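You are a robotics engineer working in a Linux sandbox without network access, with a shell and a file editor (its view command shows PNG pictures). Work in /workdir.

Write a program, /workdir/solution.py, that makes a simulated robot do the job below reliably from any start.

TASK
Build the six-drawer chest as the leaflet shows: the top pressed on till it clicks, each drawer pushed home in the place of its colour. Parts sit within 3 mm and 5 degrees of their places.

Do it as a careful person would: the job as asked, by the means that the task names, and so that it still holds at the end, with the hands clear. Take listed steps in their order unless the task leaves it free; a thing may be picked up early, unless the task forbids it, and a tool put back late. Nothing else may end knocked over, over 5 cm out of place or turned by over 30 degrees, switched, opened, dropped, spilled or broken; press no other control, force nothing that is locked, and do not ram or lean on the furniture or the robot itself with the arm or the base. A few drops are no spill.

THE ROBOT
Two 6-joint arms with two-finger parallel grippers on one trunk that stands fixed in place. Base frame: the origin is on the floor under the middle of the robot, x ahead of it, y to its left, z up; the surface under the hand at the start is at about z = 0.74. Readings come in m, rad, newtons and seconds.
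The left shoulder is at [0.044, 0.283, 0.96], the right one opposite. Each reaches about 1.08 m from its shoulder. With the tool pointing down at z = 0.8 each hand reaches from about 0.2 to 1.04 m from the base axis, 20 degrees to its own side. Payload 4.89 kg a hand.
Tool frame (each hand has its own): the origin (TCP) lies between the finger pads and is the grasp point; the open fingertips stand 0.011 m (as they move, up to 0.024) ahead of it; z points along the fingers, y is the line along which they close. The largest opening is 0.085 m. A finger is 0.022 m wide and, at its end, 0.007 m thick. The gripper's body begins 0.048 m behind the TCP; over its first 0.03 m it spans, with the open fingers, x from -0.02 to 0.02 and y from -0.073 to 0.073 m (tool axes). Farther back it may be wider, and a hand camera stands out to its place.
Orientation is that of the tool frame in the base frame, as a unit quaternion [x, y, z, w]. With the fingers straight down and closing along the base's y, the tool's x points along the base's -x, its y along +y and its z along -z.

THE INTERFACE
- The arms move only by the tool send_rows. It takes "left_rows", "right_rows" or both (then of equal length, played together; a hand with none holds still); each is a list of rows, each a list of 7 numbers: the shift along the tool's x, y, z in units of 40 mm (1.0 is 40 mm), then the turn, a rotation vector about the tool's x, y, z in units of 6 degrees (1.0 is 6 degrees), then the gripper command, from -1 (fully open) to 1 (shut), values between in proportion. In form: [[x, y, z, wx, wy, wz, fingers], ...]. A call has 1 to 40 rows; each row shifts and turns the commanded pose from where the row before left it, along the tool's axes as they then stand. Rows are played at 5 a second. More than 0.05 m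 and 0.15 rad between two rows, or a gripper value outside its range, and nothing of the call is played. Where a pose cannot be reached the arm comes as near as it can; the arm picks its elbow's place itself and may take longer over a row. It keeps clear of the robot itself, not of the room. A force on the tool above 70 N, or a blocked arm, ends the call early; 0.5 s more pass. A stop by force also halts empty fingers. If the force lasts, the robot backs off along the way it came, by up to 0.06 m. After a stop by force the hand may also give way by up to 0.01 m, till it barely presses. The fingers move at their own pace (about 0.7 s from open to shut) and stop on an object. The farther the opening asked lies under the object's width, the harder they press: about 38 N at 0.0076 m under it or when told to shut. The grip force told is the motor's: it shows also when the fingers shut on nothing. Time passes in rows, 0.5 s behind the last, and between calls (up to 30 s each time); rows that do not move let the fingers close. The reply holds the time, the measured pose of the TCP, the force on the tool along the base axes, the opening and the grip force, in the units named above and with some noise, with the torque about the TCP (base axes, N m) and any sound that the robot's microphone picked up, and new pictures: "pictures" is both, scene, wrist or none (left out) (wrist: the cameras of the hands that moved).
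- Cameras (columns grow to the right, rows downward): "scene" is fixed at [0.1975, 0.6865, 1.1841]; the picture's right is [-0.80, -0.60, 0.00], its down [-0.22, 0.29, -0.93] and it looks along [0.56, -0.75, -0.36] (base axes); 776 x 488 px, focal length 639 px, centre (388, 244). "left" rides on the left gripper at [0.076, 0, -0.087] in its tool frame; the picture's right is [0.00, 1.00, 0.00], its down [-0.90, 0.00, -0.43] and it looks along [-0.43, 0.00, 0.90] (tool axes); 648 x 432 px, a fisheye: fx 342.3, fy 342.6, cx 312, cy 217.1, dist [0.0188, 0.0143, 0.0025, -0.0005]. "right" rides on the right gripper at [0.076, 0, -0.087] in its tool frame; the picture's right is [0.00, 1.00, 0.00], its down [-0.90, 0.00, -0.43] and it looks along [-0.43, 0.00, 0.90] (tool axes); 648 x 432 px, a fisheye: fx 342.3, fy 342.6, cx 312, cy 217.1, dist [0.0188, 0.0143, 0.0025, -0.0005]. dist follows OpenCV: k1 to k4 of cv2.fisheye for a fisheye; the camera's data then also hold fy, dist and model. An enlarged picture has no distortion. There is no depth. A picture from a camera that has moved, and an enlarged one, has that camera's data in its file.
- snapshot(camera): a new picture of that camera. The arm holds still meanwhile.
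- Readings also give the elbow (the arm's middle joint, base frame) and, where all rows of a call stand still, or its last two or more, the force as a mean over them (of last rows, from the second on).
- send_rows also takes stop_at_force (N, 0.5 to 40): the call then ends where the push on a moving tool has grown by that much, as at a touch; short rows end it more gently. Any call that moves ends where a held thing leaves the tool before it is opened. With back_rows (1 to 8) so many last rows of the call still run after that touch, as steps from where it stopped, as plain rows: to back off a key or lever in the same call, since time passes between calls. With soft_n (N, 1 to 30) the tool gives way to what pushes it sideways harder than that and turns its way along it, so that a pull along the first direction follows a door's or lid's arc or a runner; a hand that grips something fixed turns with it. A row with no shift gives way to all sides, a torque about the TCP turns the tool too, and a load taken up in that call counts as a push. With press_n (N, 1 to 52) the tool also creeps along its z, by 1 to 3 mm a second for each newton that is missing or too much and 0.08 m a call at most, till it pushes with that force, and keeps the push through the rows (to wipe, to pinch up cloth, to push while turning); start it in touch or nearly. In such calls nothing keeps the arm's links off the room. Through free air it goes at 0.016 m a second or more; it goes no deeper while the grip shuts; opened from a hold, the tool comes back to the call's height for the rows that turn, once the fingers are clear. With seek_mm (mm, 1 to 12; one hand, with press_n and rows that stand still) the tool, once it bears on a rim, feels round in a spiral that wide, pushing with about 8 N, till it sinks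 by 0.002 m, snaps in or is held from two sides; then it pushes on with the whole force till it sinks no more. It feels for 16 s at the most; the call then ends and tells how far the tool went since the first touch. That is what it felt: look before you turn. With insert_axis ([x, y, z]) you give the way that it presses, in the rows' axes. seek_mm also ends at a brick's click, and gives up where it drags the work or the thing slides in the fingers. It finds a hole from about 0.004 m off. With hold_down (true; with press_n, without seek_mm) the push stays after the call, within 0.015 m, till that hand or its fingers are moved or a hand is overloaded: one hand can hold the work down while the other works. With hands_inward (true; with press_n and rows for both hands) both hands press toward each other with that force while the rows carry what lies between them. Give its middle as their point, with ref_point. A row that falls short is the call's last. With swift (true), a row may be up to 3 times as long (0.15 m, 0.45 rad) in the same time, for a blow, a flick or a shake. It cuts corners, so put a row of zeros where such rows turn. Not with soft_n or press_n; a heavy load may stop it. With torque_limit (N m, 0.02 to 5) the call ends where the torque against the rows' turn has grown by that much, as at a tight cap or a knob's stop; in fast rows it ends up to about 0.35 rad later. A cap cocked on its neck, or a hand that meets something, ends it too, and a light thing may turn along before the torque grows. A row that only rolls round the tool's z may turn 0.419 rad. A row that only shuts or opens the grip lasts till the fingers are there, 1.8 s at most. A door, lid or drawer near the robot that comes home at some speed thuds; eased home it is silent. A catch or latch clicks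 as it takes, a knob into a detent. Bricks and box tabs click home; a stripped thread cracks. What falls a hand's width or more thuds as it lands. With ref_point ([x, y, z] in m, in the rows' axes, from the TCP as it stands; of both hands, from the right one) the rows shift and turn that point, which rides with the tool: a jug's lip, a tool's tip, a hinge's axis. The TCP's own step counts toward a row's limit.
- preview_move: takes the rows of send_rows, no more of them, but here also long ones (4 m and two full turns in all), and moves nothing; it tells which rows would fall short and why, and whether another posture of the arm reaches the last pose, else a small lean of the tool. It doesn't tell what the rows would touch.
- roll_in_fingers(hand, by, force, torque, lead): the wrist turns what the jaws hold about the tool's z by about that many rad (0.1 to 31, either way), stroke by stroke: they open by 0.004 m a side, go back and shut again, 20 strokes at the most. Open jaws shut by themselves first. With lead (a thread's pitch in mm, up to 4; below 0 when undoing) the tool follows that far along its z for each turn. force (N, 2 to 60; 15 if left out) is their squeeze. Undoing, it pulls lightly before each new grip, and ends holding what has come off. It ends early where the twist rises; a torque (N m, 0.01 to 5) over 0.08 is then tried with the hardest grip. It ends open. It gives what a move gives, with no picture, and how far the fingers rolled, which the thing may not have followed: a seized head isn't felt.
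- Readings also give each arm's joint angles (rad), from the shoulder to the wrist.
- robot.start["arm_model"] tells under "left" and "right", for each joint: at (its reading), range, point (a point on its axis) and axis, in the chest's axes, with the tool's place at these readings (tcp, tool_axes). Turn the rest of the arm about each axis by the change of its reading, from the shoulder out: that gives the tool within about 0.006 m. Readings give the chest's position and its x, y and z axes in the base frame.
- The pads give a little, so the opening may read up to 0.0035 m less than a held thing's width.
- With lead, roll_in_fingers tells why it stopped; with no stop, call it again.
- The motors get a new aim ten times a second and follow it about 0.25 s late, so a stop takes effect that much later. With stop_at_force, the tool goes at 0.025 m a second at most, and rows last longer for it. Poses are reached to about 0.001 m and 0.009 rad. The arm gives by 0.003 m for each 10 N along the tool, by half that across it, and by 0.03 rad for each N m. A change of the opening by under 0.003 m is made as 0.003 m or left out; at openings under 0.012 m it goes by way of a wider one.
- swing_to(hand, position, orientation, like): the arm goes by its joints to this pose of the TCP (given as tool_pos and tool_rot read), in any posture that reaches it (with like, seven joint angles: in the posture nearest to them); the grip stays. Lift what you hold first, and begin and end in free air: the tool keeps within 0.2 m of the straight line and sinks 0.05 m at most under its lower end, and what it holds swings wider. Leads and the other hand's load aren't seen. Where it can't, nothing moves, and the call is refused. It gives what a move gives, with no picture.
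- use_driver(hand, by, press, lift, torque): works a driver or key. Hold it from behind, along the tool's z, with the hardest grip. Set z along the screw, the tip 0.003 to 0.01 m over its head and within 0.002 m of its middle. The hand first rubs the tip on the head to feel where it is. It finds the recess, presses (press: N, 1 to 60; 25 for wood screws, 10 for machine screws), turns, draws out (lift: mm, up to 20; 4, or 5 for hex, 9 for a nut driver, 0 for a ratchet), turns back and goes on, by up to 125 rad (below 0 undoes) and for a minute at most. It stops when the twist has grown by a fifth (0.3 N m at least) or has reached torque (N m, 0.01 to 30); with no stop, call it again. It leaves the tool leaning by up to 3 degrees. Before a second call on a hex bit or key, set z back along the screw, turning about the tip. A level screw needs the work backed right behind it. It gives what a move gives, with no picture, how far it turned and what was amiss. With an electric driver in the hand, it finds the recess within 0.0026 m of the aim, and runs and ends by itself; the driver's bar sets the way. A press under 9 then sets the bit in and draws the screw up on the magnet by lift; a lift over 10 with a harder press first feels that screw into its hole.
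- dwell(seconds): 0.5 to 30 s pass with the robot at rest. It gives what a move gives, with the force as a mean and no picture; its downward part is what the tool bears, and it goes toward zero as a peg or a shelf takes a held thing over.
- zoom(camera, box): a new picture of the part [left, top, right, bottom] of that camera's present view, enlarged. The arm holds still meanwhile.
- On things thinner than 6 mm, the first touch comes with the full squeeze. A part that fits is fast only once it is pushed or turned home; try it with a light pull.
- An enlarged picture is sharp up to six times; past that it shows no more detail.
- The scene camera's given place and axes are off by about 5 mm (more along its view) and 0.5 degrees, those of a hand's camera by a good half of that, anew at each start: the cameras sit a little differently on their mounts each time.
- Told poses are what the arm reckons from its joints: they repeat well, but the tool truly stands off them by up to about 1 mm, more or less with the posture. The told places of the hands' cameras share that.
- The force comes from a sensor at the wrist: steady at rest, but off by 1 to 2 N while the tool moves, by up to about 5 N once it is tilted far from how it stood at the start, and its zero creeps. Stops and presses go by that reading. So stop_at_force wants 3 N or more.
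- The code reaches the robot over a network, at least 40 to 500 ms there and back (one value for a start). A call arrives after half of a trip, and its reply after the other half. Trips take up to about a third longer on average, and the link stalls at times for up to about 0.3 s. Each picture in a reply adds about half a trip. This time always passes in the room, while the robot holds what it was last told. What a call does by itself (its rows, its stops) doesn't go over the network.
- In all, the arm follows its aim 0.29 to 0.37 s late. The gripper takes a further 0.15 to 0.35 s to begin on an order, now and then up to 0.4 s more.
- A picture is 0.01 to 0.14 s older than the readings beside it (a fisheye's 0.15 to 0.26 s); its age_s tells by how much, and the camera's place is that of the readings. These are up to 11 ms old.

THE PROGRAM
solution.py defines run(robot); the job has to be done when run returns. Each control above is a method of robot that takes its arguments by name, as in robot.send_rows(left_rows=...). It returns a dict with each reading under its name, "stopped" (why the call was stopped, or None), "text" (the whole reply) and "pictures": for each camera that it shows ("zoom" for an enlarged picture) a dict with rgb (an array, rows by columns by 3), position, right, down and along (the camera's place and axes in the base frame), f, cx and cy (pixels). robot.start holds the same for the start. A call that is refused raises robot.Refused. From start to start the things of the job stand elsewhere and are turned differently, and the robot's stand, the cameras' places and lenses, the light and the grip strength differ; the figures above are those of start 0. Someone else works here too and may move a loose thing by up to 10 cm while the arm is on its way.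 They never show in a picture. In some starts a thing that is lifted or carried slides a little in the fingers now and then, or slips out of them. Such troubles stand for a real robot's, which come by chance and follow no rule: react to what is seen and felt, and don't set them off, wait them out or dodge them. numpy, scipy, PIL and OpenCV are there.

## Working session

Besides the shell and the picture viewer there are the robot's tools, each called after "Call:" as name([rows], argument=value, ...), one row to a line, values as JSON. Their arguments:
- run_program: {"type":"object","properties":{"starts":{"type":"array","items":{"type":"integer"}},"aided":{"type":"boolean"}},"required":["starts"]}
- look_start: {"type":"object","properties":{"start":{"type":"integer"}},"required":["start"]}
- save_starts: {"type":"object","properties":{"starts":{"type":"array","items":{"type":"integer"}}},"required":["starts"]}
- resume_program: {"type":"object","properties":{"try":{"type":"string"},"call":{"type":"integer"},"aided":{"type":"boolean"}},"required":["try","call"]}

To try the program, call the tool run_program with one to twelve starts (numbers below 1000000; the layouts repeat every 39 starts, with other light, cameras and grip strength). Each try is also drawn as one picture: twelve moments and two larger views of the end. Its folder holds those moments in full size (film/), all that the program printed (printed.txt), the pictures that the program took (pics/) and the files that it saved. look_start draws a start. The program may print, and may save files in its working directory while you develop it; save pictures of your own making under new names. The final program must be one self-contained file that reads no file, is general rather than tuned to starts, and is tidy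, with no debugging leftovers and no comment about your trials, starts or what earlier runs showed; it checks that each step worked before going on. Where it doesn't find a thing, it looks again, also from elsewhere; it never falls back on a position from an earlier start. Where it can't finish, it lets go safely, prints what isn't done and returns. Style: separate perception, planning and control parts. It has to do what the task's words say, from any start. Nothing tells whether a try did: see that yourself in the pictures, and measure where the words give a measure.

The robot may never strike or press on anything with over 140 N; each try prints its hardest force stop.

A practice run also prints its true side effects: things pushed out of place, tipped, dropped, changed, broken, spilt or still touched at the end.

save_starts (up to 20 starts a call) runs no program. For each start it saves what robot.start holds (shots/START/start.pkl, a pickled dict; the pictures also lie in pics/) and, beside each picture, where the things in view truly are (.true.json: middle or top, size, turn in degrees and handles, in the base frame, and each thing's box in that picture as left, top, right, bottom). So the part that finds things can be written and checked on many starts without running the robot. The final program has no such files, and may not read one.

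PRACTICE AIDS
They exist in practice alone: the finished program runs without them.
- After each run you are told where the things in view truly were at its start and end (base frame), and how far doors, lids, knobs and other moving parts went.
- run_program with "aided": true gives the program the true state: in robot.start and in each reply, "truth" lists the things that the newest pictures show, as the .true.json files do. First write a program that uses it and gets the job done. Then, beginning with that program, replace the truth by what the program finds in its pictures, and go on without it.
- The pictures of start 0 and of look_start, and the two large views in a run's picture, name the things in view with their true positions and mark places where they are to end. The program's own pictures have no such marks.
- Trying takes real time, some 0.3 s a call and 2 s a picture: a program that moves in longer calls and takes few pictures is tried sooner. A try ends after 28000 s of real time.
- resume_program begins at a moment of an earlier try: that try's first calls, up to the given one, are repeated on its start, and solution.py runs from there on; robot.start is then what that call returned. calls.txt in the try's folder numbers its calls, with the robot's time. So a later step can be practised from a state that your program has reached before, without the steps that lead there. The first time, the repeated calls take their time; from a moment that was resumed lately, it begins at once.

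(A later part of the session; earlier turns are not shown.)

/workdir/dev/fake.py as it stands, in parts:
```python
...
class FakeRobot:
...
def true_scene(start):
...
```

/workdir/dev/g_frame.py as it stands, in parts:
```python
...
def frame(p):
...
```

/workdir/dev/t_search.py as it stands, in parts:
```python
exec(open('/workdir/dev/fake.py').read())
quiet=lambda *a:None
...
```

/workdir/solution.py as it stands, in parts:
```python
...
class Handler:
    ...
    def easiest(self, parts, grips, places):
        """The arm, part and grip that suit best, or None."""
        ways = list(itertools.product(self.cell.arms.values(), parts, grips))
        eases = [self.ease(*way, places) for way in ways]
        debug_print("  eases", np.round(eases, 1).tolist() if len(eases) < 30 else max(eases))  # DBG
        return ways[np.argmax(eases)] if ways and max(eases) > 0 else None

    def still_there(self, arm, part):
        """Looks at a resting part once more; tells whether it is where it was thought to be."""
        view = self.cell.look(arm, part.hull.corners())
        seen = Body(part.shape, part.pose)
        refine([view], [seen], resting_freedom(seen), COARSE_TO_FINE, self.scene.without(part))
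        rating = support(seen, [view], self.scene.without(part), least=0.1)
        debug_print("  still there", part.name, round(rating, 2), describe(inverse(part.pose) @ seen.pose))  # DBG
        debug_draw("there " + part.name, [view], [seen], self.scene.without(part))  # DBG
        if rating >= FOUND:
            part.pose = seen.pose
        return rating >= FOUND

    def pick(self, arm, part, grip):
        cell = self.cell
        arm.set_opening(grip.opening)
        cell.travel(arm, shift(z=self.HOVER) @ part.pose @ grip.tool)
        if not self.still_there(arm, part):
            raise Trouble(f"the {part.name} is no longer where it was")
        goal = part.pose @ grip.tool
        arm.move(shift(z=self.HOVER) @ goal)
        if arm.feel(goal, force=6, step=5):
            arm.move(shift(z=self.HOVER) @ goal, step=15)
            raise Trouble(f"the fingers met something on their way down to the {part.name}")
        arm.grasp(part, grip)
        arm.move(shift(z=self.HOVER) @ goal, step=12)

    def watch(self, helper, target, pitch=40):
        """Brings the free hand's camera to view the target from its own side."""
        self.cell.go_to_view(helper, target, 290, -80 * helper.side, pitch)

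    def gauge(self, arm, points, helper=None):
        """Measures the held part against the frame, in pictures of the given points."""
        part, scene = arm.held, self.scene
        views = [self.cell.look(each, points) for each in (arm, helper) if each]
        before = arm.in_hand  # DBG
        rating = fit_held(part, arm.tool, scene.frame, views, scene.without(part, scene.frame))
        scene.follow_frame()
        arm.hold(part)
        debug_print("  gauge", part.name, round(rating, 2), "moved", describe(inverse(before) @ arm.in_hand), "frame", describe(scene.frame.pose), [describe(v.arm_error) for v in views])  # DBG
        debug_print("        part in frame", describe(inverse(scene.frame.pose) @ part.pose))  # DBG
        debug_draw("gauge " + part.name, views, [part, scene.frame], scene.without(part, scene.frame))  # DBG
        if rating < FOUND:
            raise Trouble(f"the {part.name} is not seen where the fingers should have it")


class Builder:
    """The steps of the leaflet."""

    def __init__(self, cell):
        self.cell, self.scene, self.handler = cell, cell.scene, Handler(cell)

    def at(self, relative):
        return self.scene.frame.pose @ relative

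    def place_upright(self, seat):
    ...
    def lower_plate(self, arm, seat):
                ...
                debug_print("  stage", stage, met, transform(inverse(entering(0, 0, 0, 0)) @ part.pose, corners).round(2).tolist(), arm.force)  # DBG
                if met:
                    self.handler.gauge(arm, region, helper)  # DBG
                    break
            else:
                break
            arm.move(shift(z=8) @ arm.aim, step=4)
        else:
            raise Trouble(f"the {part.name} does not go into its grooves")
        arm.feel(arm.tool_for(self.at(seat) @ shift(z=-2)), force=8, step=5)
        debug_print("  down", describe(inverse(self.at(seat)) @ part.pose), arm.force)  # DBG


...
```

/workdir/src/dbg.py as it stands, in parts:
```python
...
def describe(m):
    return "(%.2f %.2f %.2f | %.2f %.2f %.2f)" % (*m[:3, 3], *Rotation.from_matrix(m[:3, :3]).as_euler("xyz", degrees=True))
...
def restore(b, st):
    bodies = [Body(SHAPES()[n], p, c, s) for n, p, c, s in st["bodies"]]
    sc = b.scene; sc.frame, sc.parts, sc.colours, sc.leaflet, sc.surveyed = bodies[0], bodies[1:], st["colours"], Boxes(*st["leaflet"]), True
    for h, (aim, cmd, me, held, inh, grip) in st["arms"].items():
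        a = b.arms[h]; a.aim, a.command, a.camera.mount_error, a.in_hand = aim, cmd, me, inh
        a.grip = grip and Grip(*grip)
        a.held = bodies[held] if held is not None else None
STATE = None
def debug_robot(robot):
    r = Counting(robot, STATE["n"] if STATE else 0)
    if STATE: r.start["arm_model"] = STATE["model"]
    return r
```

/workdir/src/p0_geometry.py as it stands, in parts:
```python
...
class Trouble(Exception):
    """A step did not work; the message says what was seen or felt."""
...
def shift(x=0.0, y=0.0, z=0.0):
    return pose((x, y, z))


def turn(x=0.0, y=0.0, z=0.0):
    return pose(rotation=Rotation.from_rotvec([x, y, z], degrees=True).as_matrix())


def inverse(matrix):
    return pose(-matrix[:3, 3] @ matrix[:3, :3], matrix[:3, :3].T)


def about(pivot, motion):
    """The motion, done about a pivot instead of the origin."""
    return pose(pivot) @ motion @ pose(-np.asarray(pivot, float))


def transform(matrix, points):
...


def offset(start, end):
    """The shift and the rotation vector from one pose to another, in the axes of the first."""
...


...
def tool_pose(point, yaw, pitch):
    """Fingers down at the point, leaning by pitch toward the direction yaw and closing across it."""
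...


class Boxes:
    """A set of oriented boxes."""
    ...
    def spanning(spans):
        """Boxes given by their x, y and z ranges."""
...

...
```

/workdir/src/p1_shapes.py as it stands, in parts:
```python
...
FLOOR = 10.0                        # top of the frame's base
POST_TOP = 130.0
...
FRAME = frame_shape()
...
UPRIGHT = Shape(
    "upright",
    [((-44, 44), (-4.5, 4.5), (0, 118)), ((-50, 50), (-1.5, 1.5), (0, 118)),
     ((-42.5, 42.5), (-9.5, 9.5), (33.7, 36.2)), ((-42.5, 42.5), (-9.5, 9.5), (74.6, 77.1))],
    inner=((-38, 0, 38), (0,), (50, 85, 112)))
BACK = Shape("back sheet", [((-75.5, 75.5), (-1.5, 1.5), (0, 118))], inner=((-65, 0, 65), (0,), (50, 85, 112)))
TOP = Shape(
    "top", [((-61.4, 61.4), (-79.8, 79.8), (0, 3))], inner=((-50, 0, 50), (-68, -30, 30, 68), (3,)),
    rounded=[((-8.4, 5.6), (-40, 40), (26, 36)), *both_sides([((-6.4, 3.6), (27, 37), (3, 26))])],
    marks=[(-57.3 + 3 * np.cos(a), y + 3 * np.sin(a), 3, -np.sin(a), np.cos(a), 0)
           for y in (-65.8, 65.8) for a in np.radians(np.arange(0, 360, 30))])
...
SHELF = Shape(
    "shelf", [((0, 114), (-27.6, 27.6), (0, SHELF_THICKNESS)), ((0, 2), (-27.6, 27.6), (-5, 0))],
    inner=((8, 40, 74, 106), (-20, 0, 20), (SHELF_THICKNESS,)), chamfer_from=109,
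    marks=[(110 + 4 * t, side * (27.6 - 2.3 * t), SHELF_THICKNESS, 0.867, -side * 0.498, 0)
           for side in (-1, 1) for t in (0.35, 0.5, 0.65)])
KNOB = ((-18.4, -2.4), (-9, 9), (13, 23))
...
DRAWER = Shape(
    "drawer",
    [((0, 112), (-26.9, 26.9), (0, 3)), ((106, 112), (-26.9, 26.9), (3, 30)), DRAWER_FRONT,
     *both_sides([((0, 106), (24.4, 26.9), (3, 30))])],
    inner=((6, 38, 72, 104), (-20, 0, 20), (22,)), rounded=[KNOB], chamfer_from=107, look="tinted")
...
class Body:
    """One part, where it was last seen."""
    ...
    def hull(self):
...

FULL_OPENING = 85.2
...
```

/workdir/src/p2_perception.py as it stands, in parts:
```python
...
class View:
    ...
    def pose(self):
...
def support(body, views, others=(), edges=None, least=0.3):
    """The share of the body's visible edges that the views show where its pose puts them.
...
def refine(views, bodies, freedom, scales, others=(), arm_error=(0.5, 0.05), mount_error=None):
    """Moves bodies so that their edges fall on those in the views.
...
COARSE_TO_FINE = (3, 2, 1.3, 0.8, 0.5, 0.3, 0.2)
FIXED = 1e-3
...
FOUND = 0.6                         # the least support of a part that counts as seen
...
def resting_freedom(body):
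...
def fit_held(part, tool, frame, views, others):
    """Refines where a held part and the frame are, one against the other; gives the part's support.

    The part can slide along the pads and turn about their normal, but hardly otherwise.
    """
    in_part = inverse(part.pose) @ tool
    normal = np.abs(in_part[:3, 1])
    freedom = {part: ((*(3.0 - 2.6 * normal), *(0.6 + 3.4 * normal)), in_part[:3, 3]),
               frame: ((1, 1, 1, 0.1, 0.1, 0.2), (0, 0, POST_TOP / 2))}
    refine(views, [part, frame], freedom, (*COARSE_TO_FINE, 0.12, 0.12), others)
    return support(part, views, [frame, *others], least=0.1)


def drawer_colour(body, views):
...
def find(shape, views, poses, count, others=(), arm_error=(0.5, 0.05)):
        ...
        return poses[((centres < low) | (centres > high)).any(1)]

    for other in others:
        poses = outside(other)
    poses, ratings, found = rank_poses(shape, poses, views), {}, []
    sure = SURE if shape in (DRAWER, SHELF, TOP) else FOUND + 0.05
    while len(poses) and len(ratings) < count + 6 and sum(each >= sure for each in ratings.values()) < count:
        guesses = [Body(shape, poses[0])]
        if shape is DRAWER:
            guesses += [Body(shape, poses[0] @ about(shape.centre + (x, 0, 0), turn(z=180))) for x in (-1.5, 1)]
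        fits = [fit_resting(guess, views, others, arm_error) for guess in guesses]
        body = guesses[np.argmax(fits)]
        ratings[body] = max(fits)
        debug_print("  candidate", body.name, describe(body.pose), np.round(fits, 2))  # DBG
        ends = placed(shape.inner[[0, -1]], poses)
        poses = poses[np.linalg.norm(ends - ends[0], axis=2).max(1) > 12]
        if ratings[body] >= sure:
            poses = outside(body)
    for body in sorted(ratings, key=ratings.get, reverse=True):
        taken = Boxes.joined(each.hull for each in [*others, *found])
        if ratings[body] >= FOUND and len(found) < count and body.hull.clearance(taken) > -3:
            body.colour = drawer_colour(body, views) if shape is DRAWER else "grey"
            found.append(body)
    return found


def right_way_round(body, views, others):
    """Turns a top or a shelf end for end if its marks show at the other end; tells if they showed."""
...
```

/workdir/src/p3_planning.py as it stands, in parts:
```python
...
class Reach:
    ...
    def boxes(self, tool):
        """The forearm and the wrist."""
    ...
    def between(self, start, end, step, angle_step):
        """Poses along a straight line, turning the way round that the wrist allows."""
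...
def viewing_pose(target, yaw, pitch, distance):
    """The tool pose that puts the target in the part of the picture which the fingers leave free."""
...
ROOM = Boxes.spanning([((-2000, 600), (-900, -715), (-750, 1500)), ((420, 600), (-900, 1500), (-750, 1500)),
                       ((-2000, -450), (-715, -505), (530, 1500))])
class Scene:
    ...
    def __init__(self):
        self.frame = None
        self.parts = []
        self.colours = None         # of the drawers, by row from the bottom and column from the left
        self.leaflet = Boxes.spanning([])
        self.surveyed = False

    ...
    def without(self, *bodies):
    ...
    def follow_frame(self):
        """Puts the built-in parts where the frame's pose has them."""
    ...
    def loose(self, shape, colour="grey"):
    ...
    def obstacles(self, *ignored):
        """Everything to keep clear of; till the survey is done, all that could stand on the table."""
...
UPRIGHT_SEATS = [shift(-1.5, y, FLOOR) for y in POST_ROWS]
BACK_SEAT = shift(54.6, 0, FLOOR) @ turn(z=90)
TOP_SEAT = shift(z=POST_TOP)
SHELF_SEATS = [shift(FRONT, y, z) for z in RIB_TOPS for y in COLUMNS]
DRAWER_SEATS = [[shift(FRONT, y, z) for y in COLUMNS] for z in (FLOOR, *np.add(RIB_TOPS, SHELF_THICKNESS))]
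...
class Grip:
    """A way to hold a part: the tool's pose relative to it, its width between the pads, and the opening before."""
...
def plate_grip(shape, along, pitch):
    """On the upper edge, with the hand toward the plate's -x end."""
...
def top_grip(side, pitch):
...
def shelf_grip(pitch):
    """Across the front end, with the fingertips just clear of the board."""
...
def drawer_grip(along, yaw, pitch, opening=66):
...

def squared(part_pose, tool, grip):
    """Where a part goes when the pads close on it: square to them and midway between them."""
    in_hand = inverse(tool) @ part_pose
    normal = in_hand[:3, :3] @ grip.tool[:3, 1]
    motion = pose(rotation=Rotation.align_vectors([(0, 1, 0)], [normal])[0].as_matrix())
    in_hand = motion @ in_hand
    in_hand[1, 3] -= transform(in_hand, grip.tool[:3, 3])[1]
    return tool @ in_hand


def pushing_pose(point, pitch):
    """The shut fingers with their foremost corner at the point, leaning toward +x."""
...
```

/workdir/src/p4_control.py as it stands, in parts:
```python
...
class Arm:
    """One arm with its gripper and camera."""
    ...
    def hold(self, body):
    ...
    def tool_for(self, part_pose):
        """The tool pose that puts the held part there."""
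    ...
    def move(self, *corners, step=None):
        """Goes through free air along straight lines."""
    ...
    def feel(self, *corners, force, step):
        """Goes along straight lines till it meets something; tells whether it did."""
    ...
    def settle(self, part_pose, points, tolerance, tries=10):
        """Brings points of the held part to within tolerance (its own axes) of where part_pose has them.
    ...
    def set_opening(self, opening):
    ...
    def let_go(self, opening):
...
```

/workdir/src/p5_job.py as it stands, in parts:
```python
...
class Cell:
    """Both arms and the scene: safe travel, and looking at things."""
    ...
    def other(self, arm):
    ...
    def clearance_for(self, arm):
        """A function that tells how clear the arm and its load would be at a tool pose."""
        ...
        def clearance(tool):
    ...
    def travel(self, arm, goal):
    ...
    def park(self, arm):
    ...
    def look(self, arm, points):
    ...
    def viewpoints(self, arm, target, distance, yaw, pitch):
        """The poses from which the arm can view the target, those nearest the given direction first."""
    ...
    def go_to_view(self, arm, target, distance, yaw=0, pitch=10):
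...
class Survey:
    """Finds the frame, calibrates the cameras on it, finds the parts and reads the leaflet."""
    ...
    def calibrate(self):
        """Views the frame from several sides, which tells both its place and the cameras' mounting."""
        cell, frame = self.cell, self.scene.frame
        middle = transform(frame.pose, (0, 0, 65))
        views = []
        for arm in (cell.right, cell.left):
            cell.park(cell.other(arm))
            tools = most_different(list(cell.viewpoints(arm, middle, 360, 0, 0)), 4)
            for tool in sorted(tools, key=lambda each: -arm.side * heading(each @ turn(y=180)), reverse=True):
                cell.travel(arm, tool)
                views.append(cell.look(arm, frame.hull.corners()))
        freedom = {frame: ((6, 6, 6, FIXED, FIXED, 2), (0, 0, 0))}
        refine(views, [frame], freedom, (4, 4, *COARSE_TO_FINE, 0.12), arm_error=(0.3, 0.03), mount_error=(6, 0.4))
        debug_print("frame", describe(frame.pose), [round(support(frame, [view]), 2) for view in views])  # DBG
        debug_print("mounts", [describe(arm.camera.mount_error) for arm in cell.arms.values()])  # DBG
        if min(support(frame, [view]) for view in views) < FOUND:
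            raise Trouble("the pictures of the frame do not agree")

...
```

View /workdir/runs/011_start1/d003_gauge_upright.jpg

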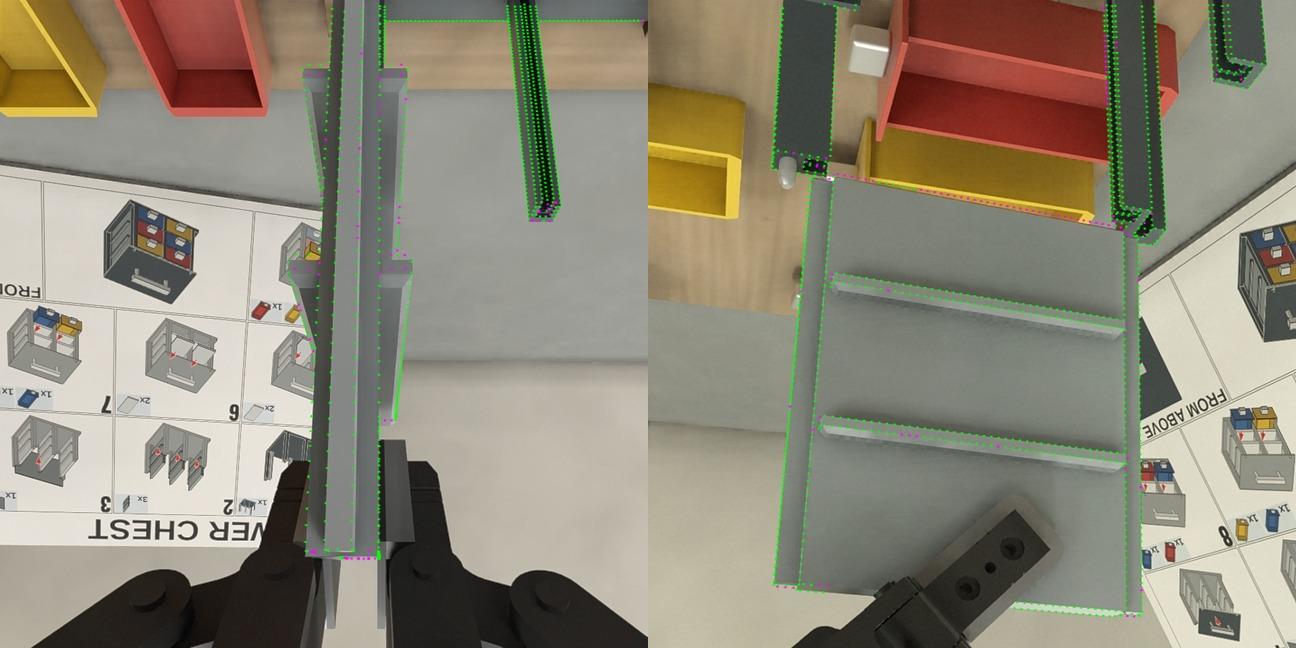

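```bash
cd /workdir && for s in 1 16; do grep -E "gauge|stage|settled|down|stopped|eases|still" runs/011_start$s/log.txt | cut -c1-200 | sed -n '1,200p' | tail -n +$([ $s = 1 ] && echo 21 || echo 1); done; sed -n 1,40p runs/011_start16/log.txt | cut -c1-200 | grep -v "#"
```

```text
[ 334]   eases [5.5, 0.4]
[ 346]   still there upright 0.96 (0.43 -0.18 -0.33 | -0.04 0.03 -0.02)
[ 371]   gauge upright 0.87 moved (-0.78 -0.35 0.28 | 0.05 -0.07 0.27) frame (866.87 -119.42 753.18 | 0.04 0.06 0.00) ['(1.01 -0.22 -0.62 | -0.06 0.00 -0.03)', '(-0.66 -0.05 -0.27 | 0.01 -0.01 0.05)']
[ 379]   gauge upright 0.87 moved (-0.14 0.16 0.16 | 0.04 0.03 -0.10) frame (866.94 -119.68 753.08 | 0.07 0.08 -0.05) ['(0.77 -0.07 -0.74 | -0.06 0.01 -0.05)', '(-0.89 -0.29 -0.54 | -0.01 -0.03 0.06)'
[ 387]   settled after 3 [[0.18, -0.25, 0.21], [0.18, 0.14, 0.24]]
[ 391]   stage (0.5, -4.5, 2) False [[-49.72, -0.16, -4.49], [50.22, 0.23, -0.97]] [1.37 0.27 0.09]
[ 393]   stage (-0.7, -4.5, 2) False [[-50.31, 0.12, -3.67], [49.62, 0.32, 0.03]] [ 2.2   0.64 -0.01]
[ 398]   stage (-0.3, -7, 0) False [[-50.17, -0.18, -7.17], [49.83, 0.02, -7.15]] [1.1  0.46 0.23]
[ 405]   stage (0, -20, 0) False [[-48.95, -0.1, -19.47], [51.05, 0.1, -19.45]] [ 1.28 -0.13  0.43]
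[ 416]   down (1.00 -0.22 -0.16 | 0.06 -0.12 0.11) [0.47 0.78 1.5 ]
[ 124]   eases [0.3, 0.3, 0.3, 5.5, 5.5, 5.6]
[ 147]   still there upright 0.93 (0.91 -0.38 -0.24 | -0.01 0.03 0.05)
[ 174]   gauge upright 0.88 moved (-1.27 -0.28 0.24 | -0.04 0.14 0.08) frame (817.47 -169.71 753.93 | 0.02 0.02 -0.06) ['(-0.50 -0.02 -0.87 | -0.02 0.01 0.02)', '(0.69 -0.64 -0.63 | -0.01 0.02 -0.01)'
[ 180]   gauge upright 0.88 moved (0.13 0.06 0.34 | 0.08 0.02 -0.08) frame (817.24 -169.86 753.54 | -0.02 0.10 -0.12) ['(-0.36 0.16 -0.47 | -0.04 0.02 0.04)', '(0.44 -0.42 -0.42 | -0.02 -0.00 -0.01)']
[ 196]   settled after 7 [[0.54, -0.07, -0.31], [0.53, -0.2, -0.08]]
[ 199]   stage (0.5, -4.5, 2) False [[-49.44, -0.48, -4.79], [50.49, -0.35, -1.08]] [-0.57 -1.17 -2.58]
[ 201]   stage (-0.7, -4.5, 2) False [[-50.54, 0.02, -4.0], [49.39, 0.15, -0.28]] [-0.11 -1.23 -2.62]
[ 205]   stage (-0.3, -7, 0) False [[-50.61, 0.01, -6.99], [49.39, 0.4, -6.95]] [-1.29 -0.96 -2.29]
[ 211]   stage (0, -20, 0) False [[-49.27, -0.08, -20.25], [50.73, 0.31, -20.29]] [-1.02 -0.84 -3.09]
[ 221]   down (1.19 -0.26 -0.17 | 0.02 -0.02 0.22) [-1.66 -0.77 -1.8 ]
[ 226]   eases [4.9, 4.9, 5.5, 5.5]
[ 238]   still there upright 0.96 (0.81 -0.21 0.18 | -0.03 -0.01 -0.12)
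[ 263]   gauge upright 0.89 moved (-1.29 -0.08 0.67 | 0.04 0.12 0.15) frame (817.51 -170.10 753.56 | -0.03 0.02 0.22) ['(-0.26 -0.07 -0.60 | -0.06 0.02 0.01)', '(0.58 -0.35 -0.46 | 0.01 -0.05 -0.05)']
[ 268]   gauge upright 0.87 moved (0.11 0.05 -0.41 | 0.08 -0.02 -0.13) frame (817.37 -170.02 753.56 | -0.04 0.04 0.14) ['(-0.47 0.01 -0.32 | -0.04 0.03 0.01)', '(0.33 -0.34 -0.52 | -0.01 -0.03 -0.02)'
[ 281]   settled after 5 [[-0.14, -0.27, 0.39], [-0.14, -0.04, 0.32]]
[ 285]   stage (0.5, -4.5, 2) False [[-49.65, 0.34, -4.11], [50.3, 0.57, -0.7]] [-1.06 -0.76 -2.75]
[ 287]   stage (-0.7, -4.5, 2) False [[-50.35, -0.06, -4.41], [49.59, 0.17, -1.0]] [-0.86 -0.43 -2.84]
[ 291]   stage (-0.3, -7, 0) False [[-50.53, -0.12, -6.54], [49.47, 0.22, -6.88]] [-0.36 -0.53 -2.8 ]
[ 296]   stage (0, -20, 0) False [[-49.62, -0.12, -19.44], [50.38, 0.22, -19.78]] [ 0.   -0.44 -2.38]
[ 308]   down (-0.26 -0.58 -0.41 | 0.02 0.04 0.19) [-0.6  -0.73  0.43]
[ 314]   eases [5.5, 5.5]
[ 326]   still there upright 0.96 (0.27 -0.18 0.13 | -0.01 0.00 0.05)
[ 352]   gauge upright 0.86 moved (-0.85 -0.06 0.55 | -0.10 -0.03 0.01) frame (817.43 -169.67 753.32 | 0.04 0.05 0.16) ['(0.23 -0.13 -0.37 | -0.02 -0.00 -0.03)', '(-0.51 -0.04 -0.37 | -0.00 -0.02 0.02
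[ 358]   gauge upright 0.9 moved (0.53 0.38 -0.52 | 0.00 0.05 0.02) frame (817.20 -169.67 753.21 | 0.05 0.14 0.15) ['(0.06 -0.14 -0.40 | -0.06 0.00 -0.03)', '(-0.59 -0.08 -0.50 | -0.01 -0.02 0.04)']
[ 367]   settled after 4 [[-0.38, -0.32, -0.2], [-0.38, -0.2, -0.3]]
[ 370]   stage (0.5, -4.5, 2) False [[-50.25, -0.02, -4.01], [49.69, 0.09, -0.63]] [ 0.61 -0.84 -1.21]
[ 373]   stage (-0.7, -4.5, 2) False [[-50.64, 0.68, -4.42], [49.29, 0.8, -0.59]] [ 1.92 -1.2  -0.71]
[ 377]   stage (-0.3, -7, 0) False [[-50.51, -0.35, -7.12], [49.49, -0.2, -6.79]] [ 0.57 -0.42 -1.15]
[ 383]   stage (0, -20, 0) False [[-49.28, 0.01, -19.62], [50.72, -0.02, -19.28]] [ 0.34 -0.6  -0.57]
[ 396]   down (0.47 -0.29 -0.25 | -0.18 -0.19 -0.02) [ 0.99 -1.    0.21]
[  13]   candidate frame (814.10 -174.46 752.00 | -0.00 -0.00 -0.36) [0.73]
[  67] frame (816.83 -169.69 753.59 | -0.00 0.00 0.01) [np.float64(0.71), np.float64(0.85), np.float64(0.83), np.float64(0.82), np.float64(0.7), np.float64(0.91), np.float64(0.84), np.float64(0.95)]
[  67] mounts ['(-0.08 2.08 3.59 | -0.25 0.16 -0.20)', '(3.70 2.28 0.01 | -0.06 0.32 -0.23)']
[  76]   leaflet cluster [300. 353.] 1625 [[1, 2], [2, 0], [0, 1]] 0.43
[  78]   leaflet cluster [326. 326.] 15941 [[1, 2], [2, 0], [0, 1]] 0.58
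[  82]   leaflet cluster [281. 369.] 1891 [[1, 2], [2, 0], [0, 1]] 0.43
[  84]   leaflet cluster [304. 340.] 19518 [[1, 2], [2, 0], [0, 1]] 0.58
[  84] leaflet [['yellow', 'blue'], ['blue', 'red'], ['red', 'yellow']] [1018. -415.  778.]
[ 111]   candidate drawer (802.04 -411.18 754.03 | -0.00 -0.00 0.08) [0.96 0.75 0.75]
[ 111]   candidate drawer (632.82 -411.24 753.67 | 0.00 0.00 -0.01) [0.94 0.72 0.72]
[ 111]   candidate drawer (802.07 -319.48 753.89 | -0.00 -0.00 0.03) [0.89 0.68 0.68]
[ 111]   candidate drawer (856.45 -500.94 753.65 | 0.00 -0.00 -128.64) [0.79 0.68 0.68]
[ 111]   candidate drawer (653.04 -314.92 754.25 | 0.00 -0.00 7.15) [0.89 0.73 0.73]
[ 112]   candidate drawer (693.52 -516.47 753.88 | 0.00 -0.00 -90.31) [0.85 0.73 0.73]
[ 112]   candidate drawer (856.46 -500.91 753.66 | 0.00 -0.00 -128.64) [0.68 0.79 0.79]
[ 112]   candidate drawer (856.42 -500.92 753.67 | -0.00 -0.00 -128.64) [0.79 0.68 0.66]
[ 112]   candidate drawer (786.21 -588.88 753.57 | -0.00 -0.00 51.40) [0.62 0.66 0.61]
[ 112]   candidate drawer (843.94 -491.06 753.70 | 0.00 -0.00 -128.54) [0.39 0.35 0.35]
[ 112]   candidate drawer (856.42 -500.88 753.68 | -0.00 -0.00 -128.64) [0.68 0.79 0.79]
[ 113]   candidate drawer (856.40 -500.98 753.67 | 0.00 -0.00 -128.64) [0.62 0.59 0.79]
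```

```bash
cd /workdir && python3 - <<'EOF'
p='src/p2_perception.py'; s=open(p).read()
s=s.replace("frame: ((1, 1, 1, 0.1, 0.1, 0.2), (0, 0, POST_TOP / 2))}","frame: ((1, 1, 1, FIXED, FIXED, 0.4), (0, 0, 0))}")
s=s.replace('''            body.colour = drawer_colour(body, views) if shape is DRAWER else "grey"
''','''            if shape is DRAWER:
                body.colour = drawer_colour(body, views)
            elif len(shape.marks):
                right_way_round(body, views, others)
''')
open(p,'w').write(s)
p='src/p5_job.py'; s=open(p).read()
s=s.replace("if min(support(frame, [view]) for view in views) < FOUND:","if min(support(frame, views[:4]), support(frame, views[4:])) < FOUND:")
open(p,'w').write(s)
p='src/p3_planning.py'; s=open(p).read()
s=s.replace('''def squared(''','''def drawer_grips():
    """The ways to hold a drawer only to move it: across its body, else by one wall."""
    across = [drawer_grip(along, yaw, pitch, opening) for along, yaw, pitch, opening
              in itertools.product((25, 55, 90), (0, 180), (0, 15, 30), (68, 61))]
    by_side = [Grip(tool_pose((55, side * 25.65, 36), yaw, pitch), 2.5, 16)
               for side, yaw, pitch in itertools.product((-1, 1), (0, 180), (0, 20))]
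    by_back = [Grip(tool_pose((109, 0, 36), yaw, pitch), 6, 20) for yaw, pitch in itertools.product((-90, 90), (0, 15))]
    return across, by_side + by_back


def squared(''')
open(p,'w').write(s)
EOF
cat > src/p6_build.py <<'EOF'
class Handler:
    """Takes parts up, measures them in the fingers, hands them over and puts them down."""

    HOVER = 45.0

    def __init__(self, cell):
        self.cell, self.scene = cell, cell.scene

    def room(self, arm, tool, opening, part):
        return arm.boxes(tool, opening).clearance(self.scene.obstacles(part))

    def ease_at(self, arm, part, grip, places, opening):
        """How easily the arm can hold the part at the places; negative if it cannot."""
        tools = [place @ grip.tool for place in places]
        spare = min(arm.reach.spare(tool) for tool in tools)
        if spare < 0:
            return spare
        return min(spare / 8, min(self.room(arm, tool, opening, part) for tool in tools) - 1, 6) + spare / 1000

    def ease(self, arm, part, grip, places):
        """How easily the arm can take the part by this grip and bring it to the places."""
        ease = self.ease_at(arm, part, grip, [shift(z=z) @ part.pose for z in (0, 20, self.HOVER)], grip.opening)
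        return min(ease, self.ease_at(arm, part, grip, places, grip.width + 10)) if ease > 0 and places else ease

    def easiest(self, parts, grips, places):
        """The arm, part and grip that suit best, or None."""
        ways = list(itertools.product(self.cell.arms.values(), parts, grips))
        eases = [self.ease(*way, places) for way in ways]
        debug_print("  eases", np.round(eases, 1).tolist() if len(eases) < 20 else max(eases))  # DBG
        return ways[np.argmax(eases)] if ways and max(eases) > 0 else None

    def still_there(self, arm, part):
        """Looks at a resting part once more; tells whether it is where it was thought to be."""
        view, others = self.cell.look(arm, part.hull.corners()), self.scene.without(part)
        seen = Body(part.shape, part.pose)
        refine([view], [seen], resting_freedom(seen), COARSE_TO_FINE, others)
        rating = support(seen, [view], others, least=0.1)
        debug_print("  still there", part.name, round(rating, 2), describe(inverse(part.pose) @ seen.pose))  # DBG
        debug_draw("there " + part.name, [view], [seen], others)  # DBG
        if rating >= FOUND:
            if len(part.shape.marks):
                right_way_round(seen, [view], others)
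            part.pose = seen.pose
        return rating >= FOUND

    def close_in(self, arm, part, grip):
        """From above the part, goes down and grips it."""
        goal = part.pose @ grip.tool
        above = shift(z=arm.tool[2, 3] - goal[2, 3]) @ goal
        arm.move(above)
        if arm.feel(goal, force=6, step=5):
            arm.move(above, step=15)
            raise Trouble(f"the fingers met something on their way down to the {part.name}")
        arm.grasp(part, grip)

    def pick(self, arm, part, grip):
        cell, planned = self.cell, part.pose
        cell.park(cell.other(arm))
        arm.set_opening(grip.opening)
        cell.travel(arm, shift(z=self.HOVER) @ part.pose @ grip.tool)
        if not self.still_there(arm, part) or np.linalg.norm(offset(planned, part.pose)[0]) > 10:
            raise Trouble(f"the {part.name} is no longer where it was")
        self.close_in(arm, part, grip)
        arm.move(shift(z=self.HOVER) @ arm.aim, step=12)

    def release(self, arm, opening, away):
        arm.let_go(opening)
        arm.move(pose(away) @ arm.aim, step=15)

    def put_down(self, arm, place):
        part = arm.held
        self.cell.travel(arm, arm.tool_for(shift(z=30) @ place))
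        self.gauge(arm, part.hull.corners())
        arm.move(arm.tool_for(shift(z=8) @ place), step=15)
        arm.feel(arm.tool_for(shift(z=-1) @ place), force=4, step=2)
        self.release(arm, arm.grip.opening, (0, 0, self.HOVER))
        part.pose = place

    def hand_over(self, giver, place, grip):
        """Passes a plate to the other hand, which grips it from the other end."""
        part, taker = giver.held, self.cell.other(giver)
        self.cell.travel(giver, giver.tool_for(place))
        part.pose = part.pose @ turn(z=180)
        giver.hold(part)
        taker.set_opening(grip.opening)
        self.cell.travel(taker, shift(z=self.HOVER) @ part.pose @ grip.tool)
        self.gauge(giver, part.hull.corners(), taker)
        self.close_in(taker, part, grip)
        self.release(giver, giver.grip.opening, (0, 0, self.HOVER))
        self.cell.park(giver)

    def watch(self, helper, target):
        """Brings the free hand's camera to view the target from its own side."""
        self.cell.go_to_view(helper, target, 290, -80 * helper.side, 40)

    def gauge(self, arm, points, helper=None):
        """Measures the held part against the frame, in pictures of the given points."""
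        part, scene = arm.held, self.scene
        views = [self.cell.look(each, points) for each in (arm, helper) if each]
        before = arm.in_hand  # DBG
        rating = fit_held(part, arm.tool, scene.frame, views, scene.without(part, scene.frame))
        scene.follow_frame()
        arm.hold(part)
        debug_print("  gauge", part.name, round(rating, 2), "moved", describe(inverse(before) @ arm.in_hand), "frame", describe(scene.frame.pose))  # DBG
        debug_print("        part in frame", describe(inverse(scene.frame.pose) @ part.pose))  # DBG
        debug_draw("gauge " + part.name, views, [part, scene.frame], scene.without(part, scene.frame))  # DBG
        if rating < FOUND:
            raise Trouble(f"the {part.name} is not seen where the fingers should have it")


def box_corners(x, y, z):
    return np.array(list(itertools.product(x, y, z)), float)


class Builder:
    """The steps of the leaflet."""

    def __init__(self, cell):
        self.cell, self.scene, self.handler = cell, cell.scene, Handler(cell)

    def at(self, relative):
        return self.scene.frame.pose @ relative

    def seated(self, part, seat):
        part.seat = seat
        self.scene.follow_frame()

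    def fetch(self, shape, grips, places):
        way = self.handler.easiest(self.scene.loose(shape), grips, places)
        if not way:
            raise Trouble(f"no hand can bring a {shape.name} to its place")
        self.handler.pick(*way)
        return way[:2]

    def place_upright(self, seat):
        arm, part = self.fetch(UPRIGHT, [plate_grip(UPRIGHT, 0, 45)], [self.at(seat) @ shift(z=z) for z in (0, 134)])
        self.thread(arm, seat)
        arm.feel(arm.tool_for(self.at(seat) @ shift(z=-1.5)), force=8, step=5)
        debug_print("  down", describe(inverse(self.at(seat)) @ part.pose), arm.force)  # DBG
        self.handler.release(arm, 24, (0, 0, 40))
        self.seated(part, seat)

    def place_back(self, seat):
        """The hand that reaches the rack passes the sheet to the one that reaches the back of the frame."""
        cell, handler = self.cell, self.handler
        giver, part = self.fetch(BACK, [plate_grip(BACK, -45, 45)], [])
        arm, grip = cell.other(giver), plate_grip(BACK, -33, 50)
        handler.hand_over(giver, shift(650, 0, self.scene.board_height + 150) @ turn(z=-90 * giver.side), grip)
        checkpoint(self.cell, "handed over")  # DBG
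        seat = seat if arm is cell.right else seat @ turn(z=180)
        self.thread(arm, seat)
        # The fingers cannot follow the sheet quite to the floor; it slides down the last bit by itself.
        lowest = next(z for z in range(30) if handler.room(arm, arm.tool_for(self.at(seat) @ shift(z=z)), 14, part) > 1.5)
        met = arm.feel(arm.tool_for(self.at(seat) @ shift(z=lowest)), force=8, step=5)
        debug_print("  down", lowest, met, describe(inverse(self.at(seat)) @ part.pose), arm.force)  # DBG
        handler.release(arm, 14, (0, 0, 40))
        self.seated(part, seat)

    def thread(self, arm, seat):
        """Threads the held plate into its two grooves, one corner after the other."""
        part, helper = arm.held, self.cell.other(arm)
        half = part.shape.solid.halves[:, 0].max()
        corners = np.array([(-half, 0, 0), (half, 0, 0)])
        tilt = np.degrees(1.75 / half)

        def entering(along, aside, height, tilt):
            return self.at(seat) @ shift(along, aside, POST_TOP - FLOOR + height) @ about(corners[0], turn(y=-tilt))

        self.cell.travel(arm, arm.tool_for(entering(0, 0, 14, tilt)))
        self.handler.watch(helper, entering(0, 0, 30, 0)[:3, 3])
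        region = transform(entering(0, 0, 0, 0), box_corners((-half - 15, half + 15), (-15, 15), (-30, 125)))
        self.handler.gauge(arm, region, helper)
        for aside in (0, 0, 0.4, -0.4, 0.8, -0.8):
            arm.move(arm.tool_for(entering(0.7, aside, 3, tilt)), step=10)
            self.handler.gauge(arm, region, helper)
            arm.settle(entering(0.7, aside, 3, tilt), corners, (0.4, 0.25, 0.6))
            for along, height, lean in ((0.7, -4.5, tilt), (-0.7, -4.5, tilt), (-0.3, -7, 0), (0, -20, 0)):
                met = arm.feel(arm.tool_for(entering(along, aside, height, lean)), force=3.5, step=1)
                debug_print("  stage", height, met, transform(inverse(entering(0, 0, 0, 0)) @ part.pose, corners).round(2).tolist(), arm.force)  # DBG
                if met:
                    self.handler.gauge(arm, region, helper)  # DBG
                    break
            else:
                return
            arm.move(shift(z=8) @ arm.aim, step=4)
        raise Trouble(f"the {part.name} does not go into its grooves")

    def place_top(self, seat):
        grips = [top_grip(side, pitch) for side in (-1, 1) for pitch in (0, 12, 24)]
        arm, part = self.fetch(TOP, grips, [self.at(seat) @ shift(z=z) for z in (0, 25)])
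        helper = self.cell.other(arm)
        self.cell.travel(arm, arm.tool_for(self.at(seat) @ shift(z=20)))
        self.handler.watch(helper, self.at(seat)[:3, 3])
        region = transform(self.at(seat), box_corners((-65, 65), (-85, 85), (-50, 25)))
        self.handler.gauge(arm, region, helper)
        holes = box_corners((-57.3,), (-65.8, 65.8), (0,))
        arm.settle(self.at(seat) @ shift(z=11), holes, (0.5, 0.5, 1))
        checkpoint(self.cell, "top hovering")  # DBG
        for force in (5, 20, 35):  # DBG
            met = arm.feel(arm.tool_for(self.at(seat) @ shift(z=-12)), force=force, step=1)
            debug_print("  down", met, describe(inverse(self.at(seat)) @ part.pose), arm.force)  # DBG
            if "click" in arm.text: break  # DBG
        self.handler.gauge(arm, region, helper)  # DBG
        self.handler.release(arm, 45, (0, 0, 40))
        self.seated(part, seat)

    def place_shelf(self, seat):
        arm, part = self.fetch(SHELF, [shelf_grip(35)], [self.at(seat) @ shift(-out, 0, 2) for out in (126, 28)])
        self.slide_in(arm, seat, 126, 28, 2)
        self.push_home(arm, part, seat, (0, 0, -1), 28)

    def place_drawer(self, seat, colour, lift):
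        handler, drawers = self.handler, self.scene.loose(DRAWER, colour)
        grips = [drawer_grip(18, 0, 25, opening) for opening in (68, 61)]
        places = [self.at(seat) @ shift(-out, 0, lift) for out in (124, 43)]
        way = handler.easiest(drawers, grips, places) or handler.easiest([self.turn_round(drawers)], grips, places)
        if not way:
            raise Trouble(f"no hand can bring a {colour} drawer to its place")
        arm, part, _ = way
        handler.pick(*way)
        self.slide_in(arm, seat, 124, 43, lift)
        self.push_home(arm, part, seat, (KNOB[0][0], 0, np.mean(KNOB[2])), 43)

    def turn_round(self, drawers):
        """Puts one of the drawers down in front of the chest, with its knob toward the robot."""
        handler = self.handler
        places = [self.at(shift(-150, -20) @ turn(z=yaw) @ shift(-50)) for yaw in (0, 25, -25, 50, -50)]
        for grips in drawer_grips():
            for place in places:
                way = handler.easiest(drawers, grips, [place, shift(z=handler.HOVER) @ place])
                if way:
                    handler.pick(*way)
                    handler.put_down(way[0], place)
                    return way[1]
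        raise Trouble(f"no hand can take a {drawers[0].name} where it lies")

    def slide_in(self, arm, seat, start, end, lift):
        """Feeds the held part into its opening, till only so much of it stands out that the fingers stay clear."""
        part = arm.held
        ends = np.array([(0, 0, 0), (112, 0, 0)])
        self.cell.travel(arm, arm.tool_for(self.at(seat) @ shift(-start, 0, lift)))
        region = transform(self.at(seat), box_corners((-start + 25, 10), (-45, 45), (-12, 45)))
        for aside in (0, 0, 0.5, -0.5):
            self.handler.gauge(arm, region)
            arm.settle(self.at(seat) @ shift(-start + 6, aside, lift), ends, (2, 0.4, max(0.3, lift / 3)))
            met = arm.feel(arm.tool_for(self.at(seat) @ shift(-end, aside, lift)), force=4, step=4)
            debug_print("  slid", met, describe(inverse(self.at(seat)) @ part.pose), arm.force)  # DBG
            if not met:
                break
            arm.move(arm.tool_for(self.at(seat) @ shift(-start, 0, lift)), step=10)
        else:
            raise Trouble(f"the {part.name} does not go into its opening")
        arm.move(shift(z=0.3 - lift) @ arm.aim)
        self.handler.release(arm, arm.grip.opening, (-55, 0, 10))

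    def push_home(self, arm, part, seat, spot, out):
        """Pushes the part in with the shut fingers, at a spot on its front."""
        def pushing(short):
            return self.at(pushing_pose(transform(seat, spot) - (short, 0, 0), 35))

        part.pose = self.at(seat) @ shift(-out)
        arm.set_opening(0)
        arm.move(pushing(out + 8), step=15)
        met = arm.feel(pushing(0), force=5, step=3)
        debug_print("  pushed", met, offset(pushing(0), arm.tool)[0].round(1), arm.force)  # DBG
        arm.move(pushing(50), step=15)
        self.seated(part, seat)

    def steps(self):
        """Each step's seat and what to do, in the order of the leaflet."""
        steps = [(seat, self.place_upright, ()) for seat in UPRIGHT_SEATS]
        steps += [(BACK_SEAT, self.place_back, ()), (TOP_SEAT, self.place_top, ())]
        steps += [(seat, self.place_shelf, ()) for seat in SHELF_SEATS]
        for seats, colours, lift in zip(DRAWER_SEATS, self.scene.colours, (0.65, 1.4, 2)):
            steps += [(seat, self.place_drawer, (colour, lift)) for seat, colour in zip(seats, colours)]
        return steps


def run(robot):
    robot = debug_robot(robot)  # DBG
    cell = Cell(robot)
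    if STATE: restore(cell, STATE)  # DBG
    else:  # DBG
        Survey(cell).run()
    checkpoint(cell, "surveyed")  # DBG
    builder = Builder(cell)
    for seat, place, details in builder.steps():
        if any(part.seat is not None and np.allclose(part.seat[:3, 3], seat[:3, 3]) for part in cell.scene.parts): continue  # DBG
        debug_print("STEP", place.__name__, seat[:3, 3], details)  # DBG
        place(seat, *details)
        checkpoint(cell, "placed")  # DBG
    for arm in cell.arms.values():
        cell.park(arm)
EOF
cat > dev/t_plan.py <<'EOF'
"""dry run of the build on true scenes, with a kinematic robot and no pictures"""
exec(open('/workdir/dev/fake.py').read())
import traceback
def debug_reply(*a): pass
def debug_draw(*a): pass
def checkpoint(*a): pass
LOG=[]
def debug_print(*a): LOG.append(' '.join(map(str,a)))
Handler.still_there=lambda s,a,p: True
Handler.gauge=lambda s,*a,**k: None
def grasp(self,part,grip):
    self.command=1-2*grip.width/FULL_OPENING; self.set_opening(grip.width); self.grip=grip; self.hold(part)
Arm.grasp=grasp
_tr=Builder.turn_round
def tr(s,*a):
    p=_tr(s,*a); NOTE.append('staged(w%.0f)'%[a for a in s.cell.arms.values() if a.grip and a.grip.width!=55.2][-1].grip.width); return p
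Builder.turn_round=tr
for start in map(int,sys.argv[1:] or range(20)):
    t=time.time(); r=FakeRobot(start); cell=Cell(r); sc=true_scene(start); NOTE=[]
    if sc.frame is None: sc.frame=Body(FRAME,pose(np.mean([p.pose[:3,3] for p in sc.parts if p.shape is UPRIGHT],0)-(34,222,0)))
    sc.colours=[['yellow','blue'],['blue','red'],['red','yellow']]; sc.surveyed=True
    sc.leaflet=Boxes.spanning([((-25,200),(-190,190),(-50,220))]).at(sc.frame.pose@shift(200,-245,26))
    cell.scene=sc; b=Builder(cell)
    try:
        for seat,place,details in b.steps():
            LOG.clear(); place(seat,*details); NOTE+=[l for l in LOG if 'down' in l and place.__name__=='place_back']
        for a in cell.arms.values(): cell.park(a)
        print(start,len(sc.parts),'ok',round(r.t),'s',round(time.time()-t),[n[:12] for n in NOTE])
    except Trouble as e:
        print(start,len(sc.parts),'FAIL',place.__name__,seat[:3,3],details,e,[l for l in LOG if 'ease' in l][:3])
EOF
python3 dev/t_plan.py 2>&1 | cut -c1-300
```

```text
0 15 FAIL place_shelf [-61.35 -32.9   87.1 ] () the right arm has no free way to [620. 310. 823.] ['  eases [2.9, 3.0]']
1 15 FAIL place_shelf [-61.35 -32.9   87.1 ] () the right arm has no free way to [ 684. -153.  856.] ['  eases [2.8, 3.0]']
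2 15 FAIL place_upright [ -1.5 -65.8  10. ] () the right camera finds no place to view [864. -86. 912.] from ['  eases [5.5, 5.5, 5.5, 2.4, -21.5, -64.0]']
3 15 FAIL place_upright [ -1.5 -65.8  10. ] () the right camera finds no place to view [864. -86. 912.] from ['  eases [5.5, 5.5, 5.5, 2.4, -21.1, -63.7]']
4 15 FAIL place_upright [ -1.5 -65.8  10. ] () the right camera finds no place to view [864. -86. 912.] from ['  eases [5.5, 5.5, 5.5, 2.4, -21.3, -63.8]']
5 15 FAIL place_upright [ -1.5 -65.8  10. ] () the right camera finds no place to view [864. -86. 912.] from ['  eases [5.5, 5.5, 5.5, 2.4, -21.2, -63.7]']
6 15 FAIL place_upright [-1.5  0.  10. ] () the right camera finds no place to view [814. -20. 912.] from ['  eases [5.6, 5.6, 1.9, -28.7]']
7 15 FAIL place_shelf [-61.35 -32.9   87.1 ] () the right arm has no free way to [ 684. -103.  856.] ['  eases [2.8, 2.9]']
8 15 FAIL place_upright [ -1.5 -65.8  10. ] () the right camera finds no place to view [864. -86. 912.] from ['  eases [5.5, 5.5, 5.5, 2.4, -21.2, -63.8]']
9 15 FAIL place_upright [ -1.5 -65.8  10. ] () the right camera finds no place to view [864. -86. 912.] from ['  eases [5.5, 5.5, 5.5, 2.4, -21.5, -64.1]']
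10 15 FAIL place_shelf [-61.35 -32.9   87.1 ] () the right arm has no free way to [ 684. -103.  856.] ['  eases [2.8, 2.9]']
11 15 FAIL place_shelf [-61.35 -32.9   87.1 ] () the right arm has no free way to [ 634. -153.  856.] ['  eases [2.8, 3.0]']
12 15 FAIL place_shelf [-61.35 -32.9   87.1 ] () the right arm has no free way to [ 684. -153.  856.] ['  eases [2.8, 3.0]']
13 15 FAIL place_upright [-1.5  0.  10. ] () the right camera finds no place to view [814. -20. 912.] from ['  eases [5.6, 5.6, 2.0, -28.4]']
14 15 FAIL place_shelf [-61.35 -32.9   87.1 ] () the right arm has no free way to [620. 310. 823.] ['  eases [2.9, 3.0]']
15 15 FAIL place_upright [ -1.5 -65.8  10. ] () the right camera finds no place to view [864. -86. 912.] from ['  eases [5.5, 5.5, 5.5, 2.4, -21.3, -63.8]']
16 15 FAIL place_shelf [-61.35 -32.9   87.1 ] () the right arm has no free way to [ 634. -203.  856.] ['  eases [2.8, 3.0]']
17 15 FAIL place_shelf [-61.35 -32.9   87.1 ] () the right arm has no free way to [ 634. -153.  856.] ['  eases [2.8, 3.0]']
18 15 FAIL place_shelf [-61.35 -32.9   87.1 ] () the right arm has no free way to [ 634. -153.  856.] ['  eases [2.8, 3.0]']
19 15 FAIL place_shelf [-61.35 -32.9   87.1 ] () the right arm has no free way to [620. 310. 823.] ['  eases [2.9, 3.0]']
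```

```bash
cd /workdir && cat > /tmp/d.py <<'EOF'
import sys; sys.argv=['x','2']
exec(open('/workdir/dev/t_plan.py').read())
arm=cell.right; target=np.array([864,-86,912.]); cl=cell.clearance_for(arm)
print(describe(arm.tool),describe(cell.left.tool), cl(arm.tool))
for yaw in (90,75,60,45,30,0):
    print(yaw,[(round(arm.reach.spare(t)),round(cl(t)),round(arm.boxes(t).clearance(sc.obstacles()))) for t in [viewing_pose(target,yaw,p,290) for p in (10,20,30,40,50)]])
for t in list(cell.viewpoints(arm,target,290,80,40))[:3]:
    print(describe(t),[(round(cl(x)),round(arm.reach.spare(x))) for x in arm.reach.between(arm.aim,t,40,12)])
EOF
python3 /tmp/d.py | cut -c1-400
```

```text
2 15 FAIL place_upright [ -1.5 -65.8  10. ] () the right camera finds no place to view [864. -86. 912.] from ['  eases [5.5, 5.5, 5.5, 2.4, -21.5, -64.0]']
(440.00 -330.00 1120.00 | 180.00 0.00 180.00) (860.52 -85.80 1010.68 | -180.00 47.01 -180.00) 13.092593497411983
90 [(-26, -29, 60), (0, -21, 60), (25, -11, 58), (46, 18, 25), (63, -3, -3)]
75 [(-12, -42, 60), (33, -32, 60), (77, -26, 60), (118, 2, 27), (154, -4, -4)]
60 [(-1, -40, 60), (60, -44, 60), (121, -31, 60), (178, -15, 40), (230, 3, 8)]
45 [(8, -27, 60), (80, -48, 60), (152, -58, 60), (221, -34, 60), (283, -13, 39)]
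30 [(12, -35, 60), (90, -48, 60), (168, -66, 60), (243, -71, 60), (310, -43, 60)]
0 [(8, -44, 60), (81, -82, 60), (152, -78, 60), (218, -96, 60), (276, -80, 60)]
(864.00 -198.97 1074.63 | 180.00 40.00 -90.00) [(10, 307), (9, 287), (10, 267), (11, 246), (17, 224), (18, 201), (19, 177), (20, 152), (21, 127), (22, 101), (24, 74), (18, 46)]
```

```bash
cd /workdir && cat > /tmp/d.py <<'EOF'
exec(open('/workdir/dev/fake.py').read())
r=FakeRobot(0); cell=Cell(r)
for fx,fy in((866,-20),(816,-20),(866,-170),(816,-170)):
    room=ROOM.at(shift(fx,fy,752))
    for x in (450,550,650):
        print(fx,fy,x,[(dy,round(cell.right.boxes(tool_pose((x,fy+dy,1120),0,0)).clearance(room))) for dy in(-260,-300,-340,-380,-420)])
EOF
python3 /tmp/d.py
```

```text
866 -20 450 [(-260, 54), (-300, 21), (-340, -11), (-380, -43), (-420, -73)]
866 -20 550 [(-260, 54), (-300, 25), (-340, -6), (-380, -36), (-420, -68)]
866 -20 650 [(-260, 60), (-300, 37), (-340, 9), (-380, -19), (-420, -46)]
816 -20 450 [(-260, 54), (-300, 23), (-340, -11), (-380, -43), (-420, -73)]
816 -20 550 [(-260, 54), (-300, 28), (-340, 6), (-380, -24), (-420, -53)]
816 -20 650 [(-260, 60), (-300, 40), (-340, 15), (-380, -9), (-420, -33)]
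866 -170 450 [(-260, 60), (-300, 55), (-340, 26), (-380, -3), (-420, -31)]
866 -170 550 [(-260, 60), (-300, 47), (-340, 14), (-380, -17), (-420, -47)]
866 -170 650 [(-260, 60), (-300, 60), (-340, 47), (-380, 19), (-420, -8)]
816 -170 450 [(-260, 60), (-300, 55), (-340, 26), (-380, -3), (-420, -31)]
816 -170 550 [(-260, 60), (-300, 60), (-340, 35), (-380, 5), (-420, -23)]
816 -170 650 [(-260, 60), (-300, 60), (-340, 60), (-380, 40), (-420, 16)]
```

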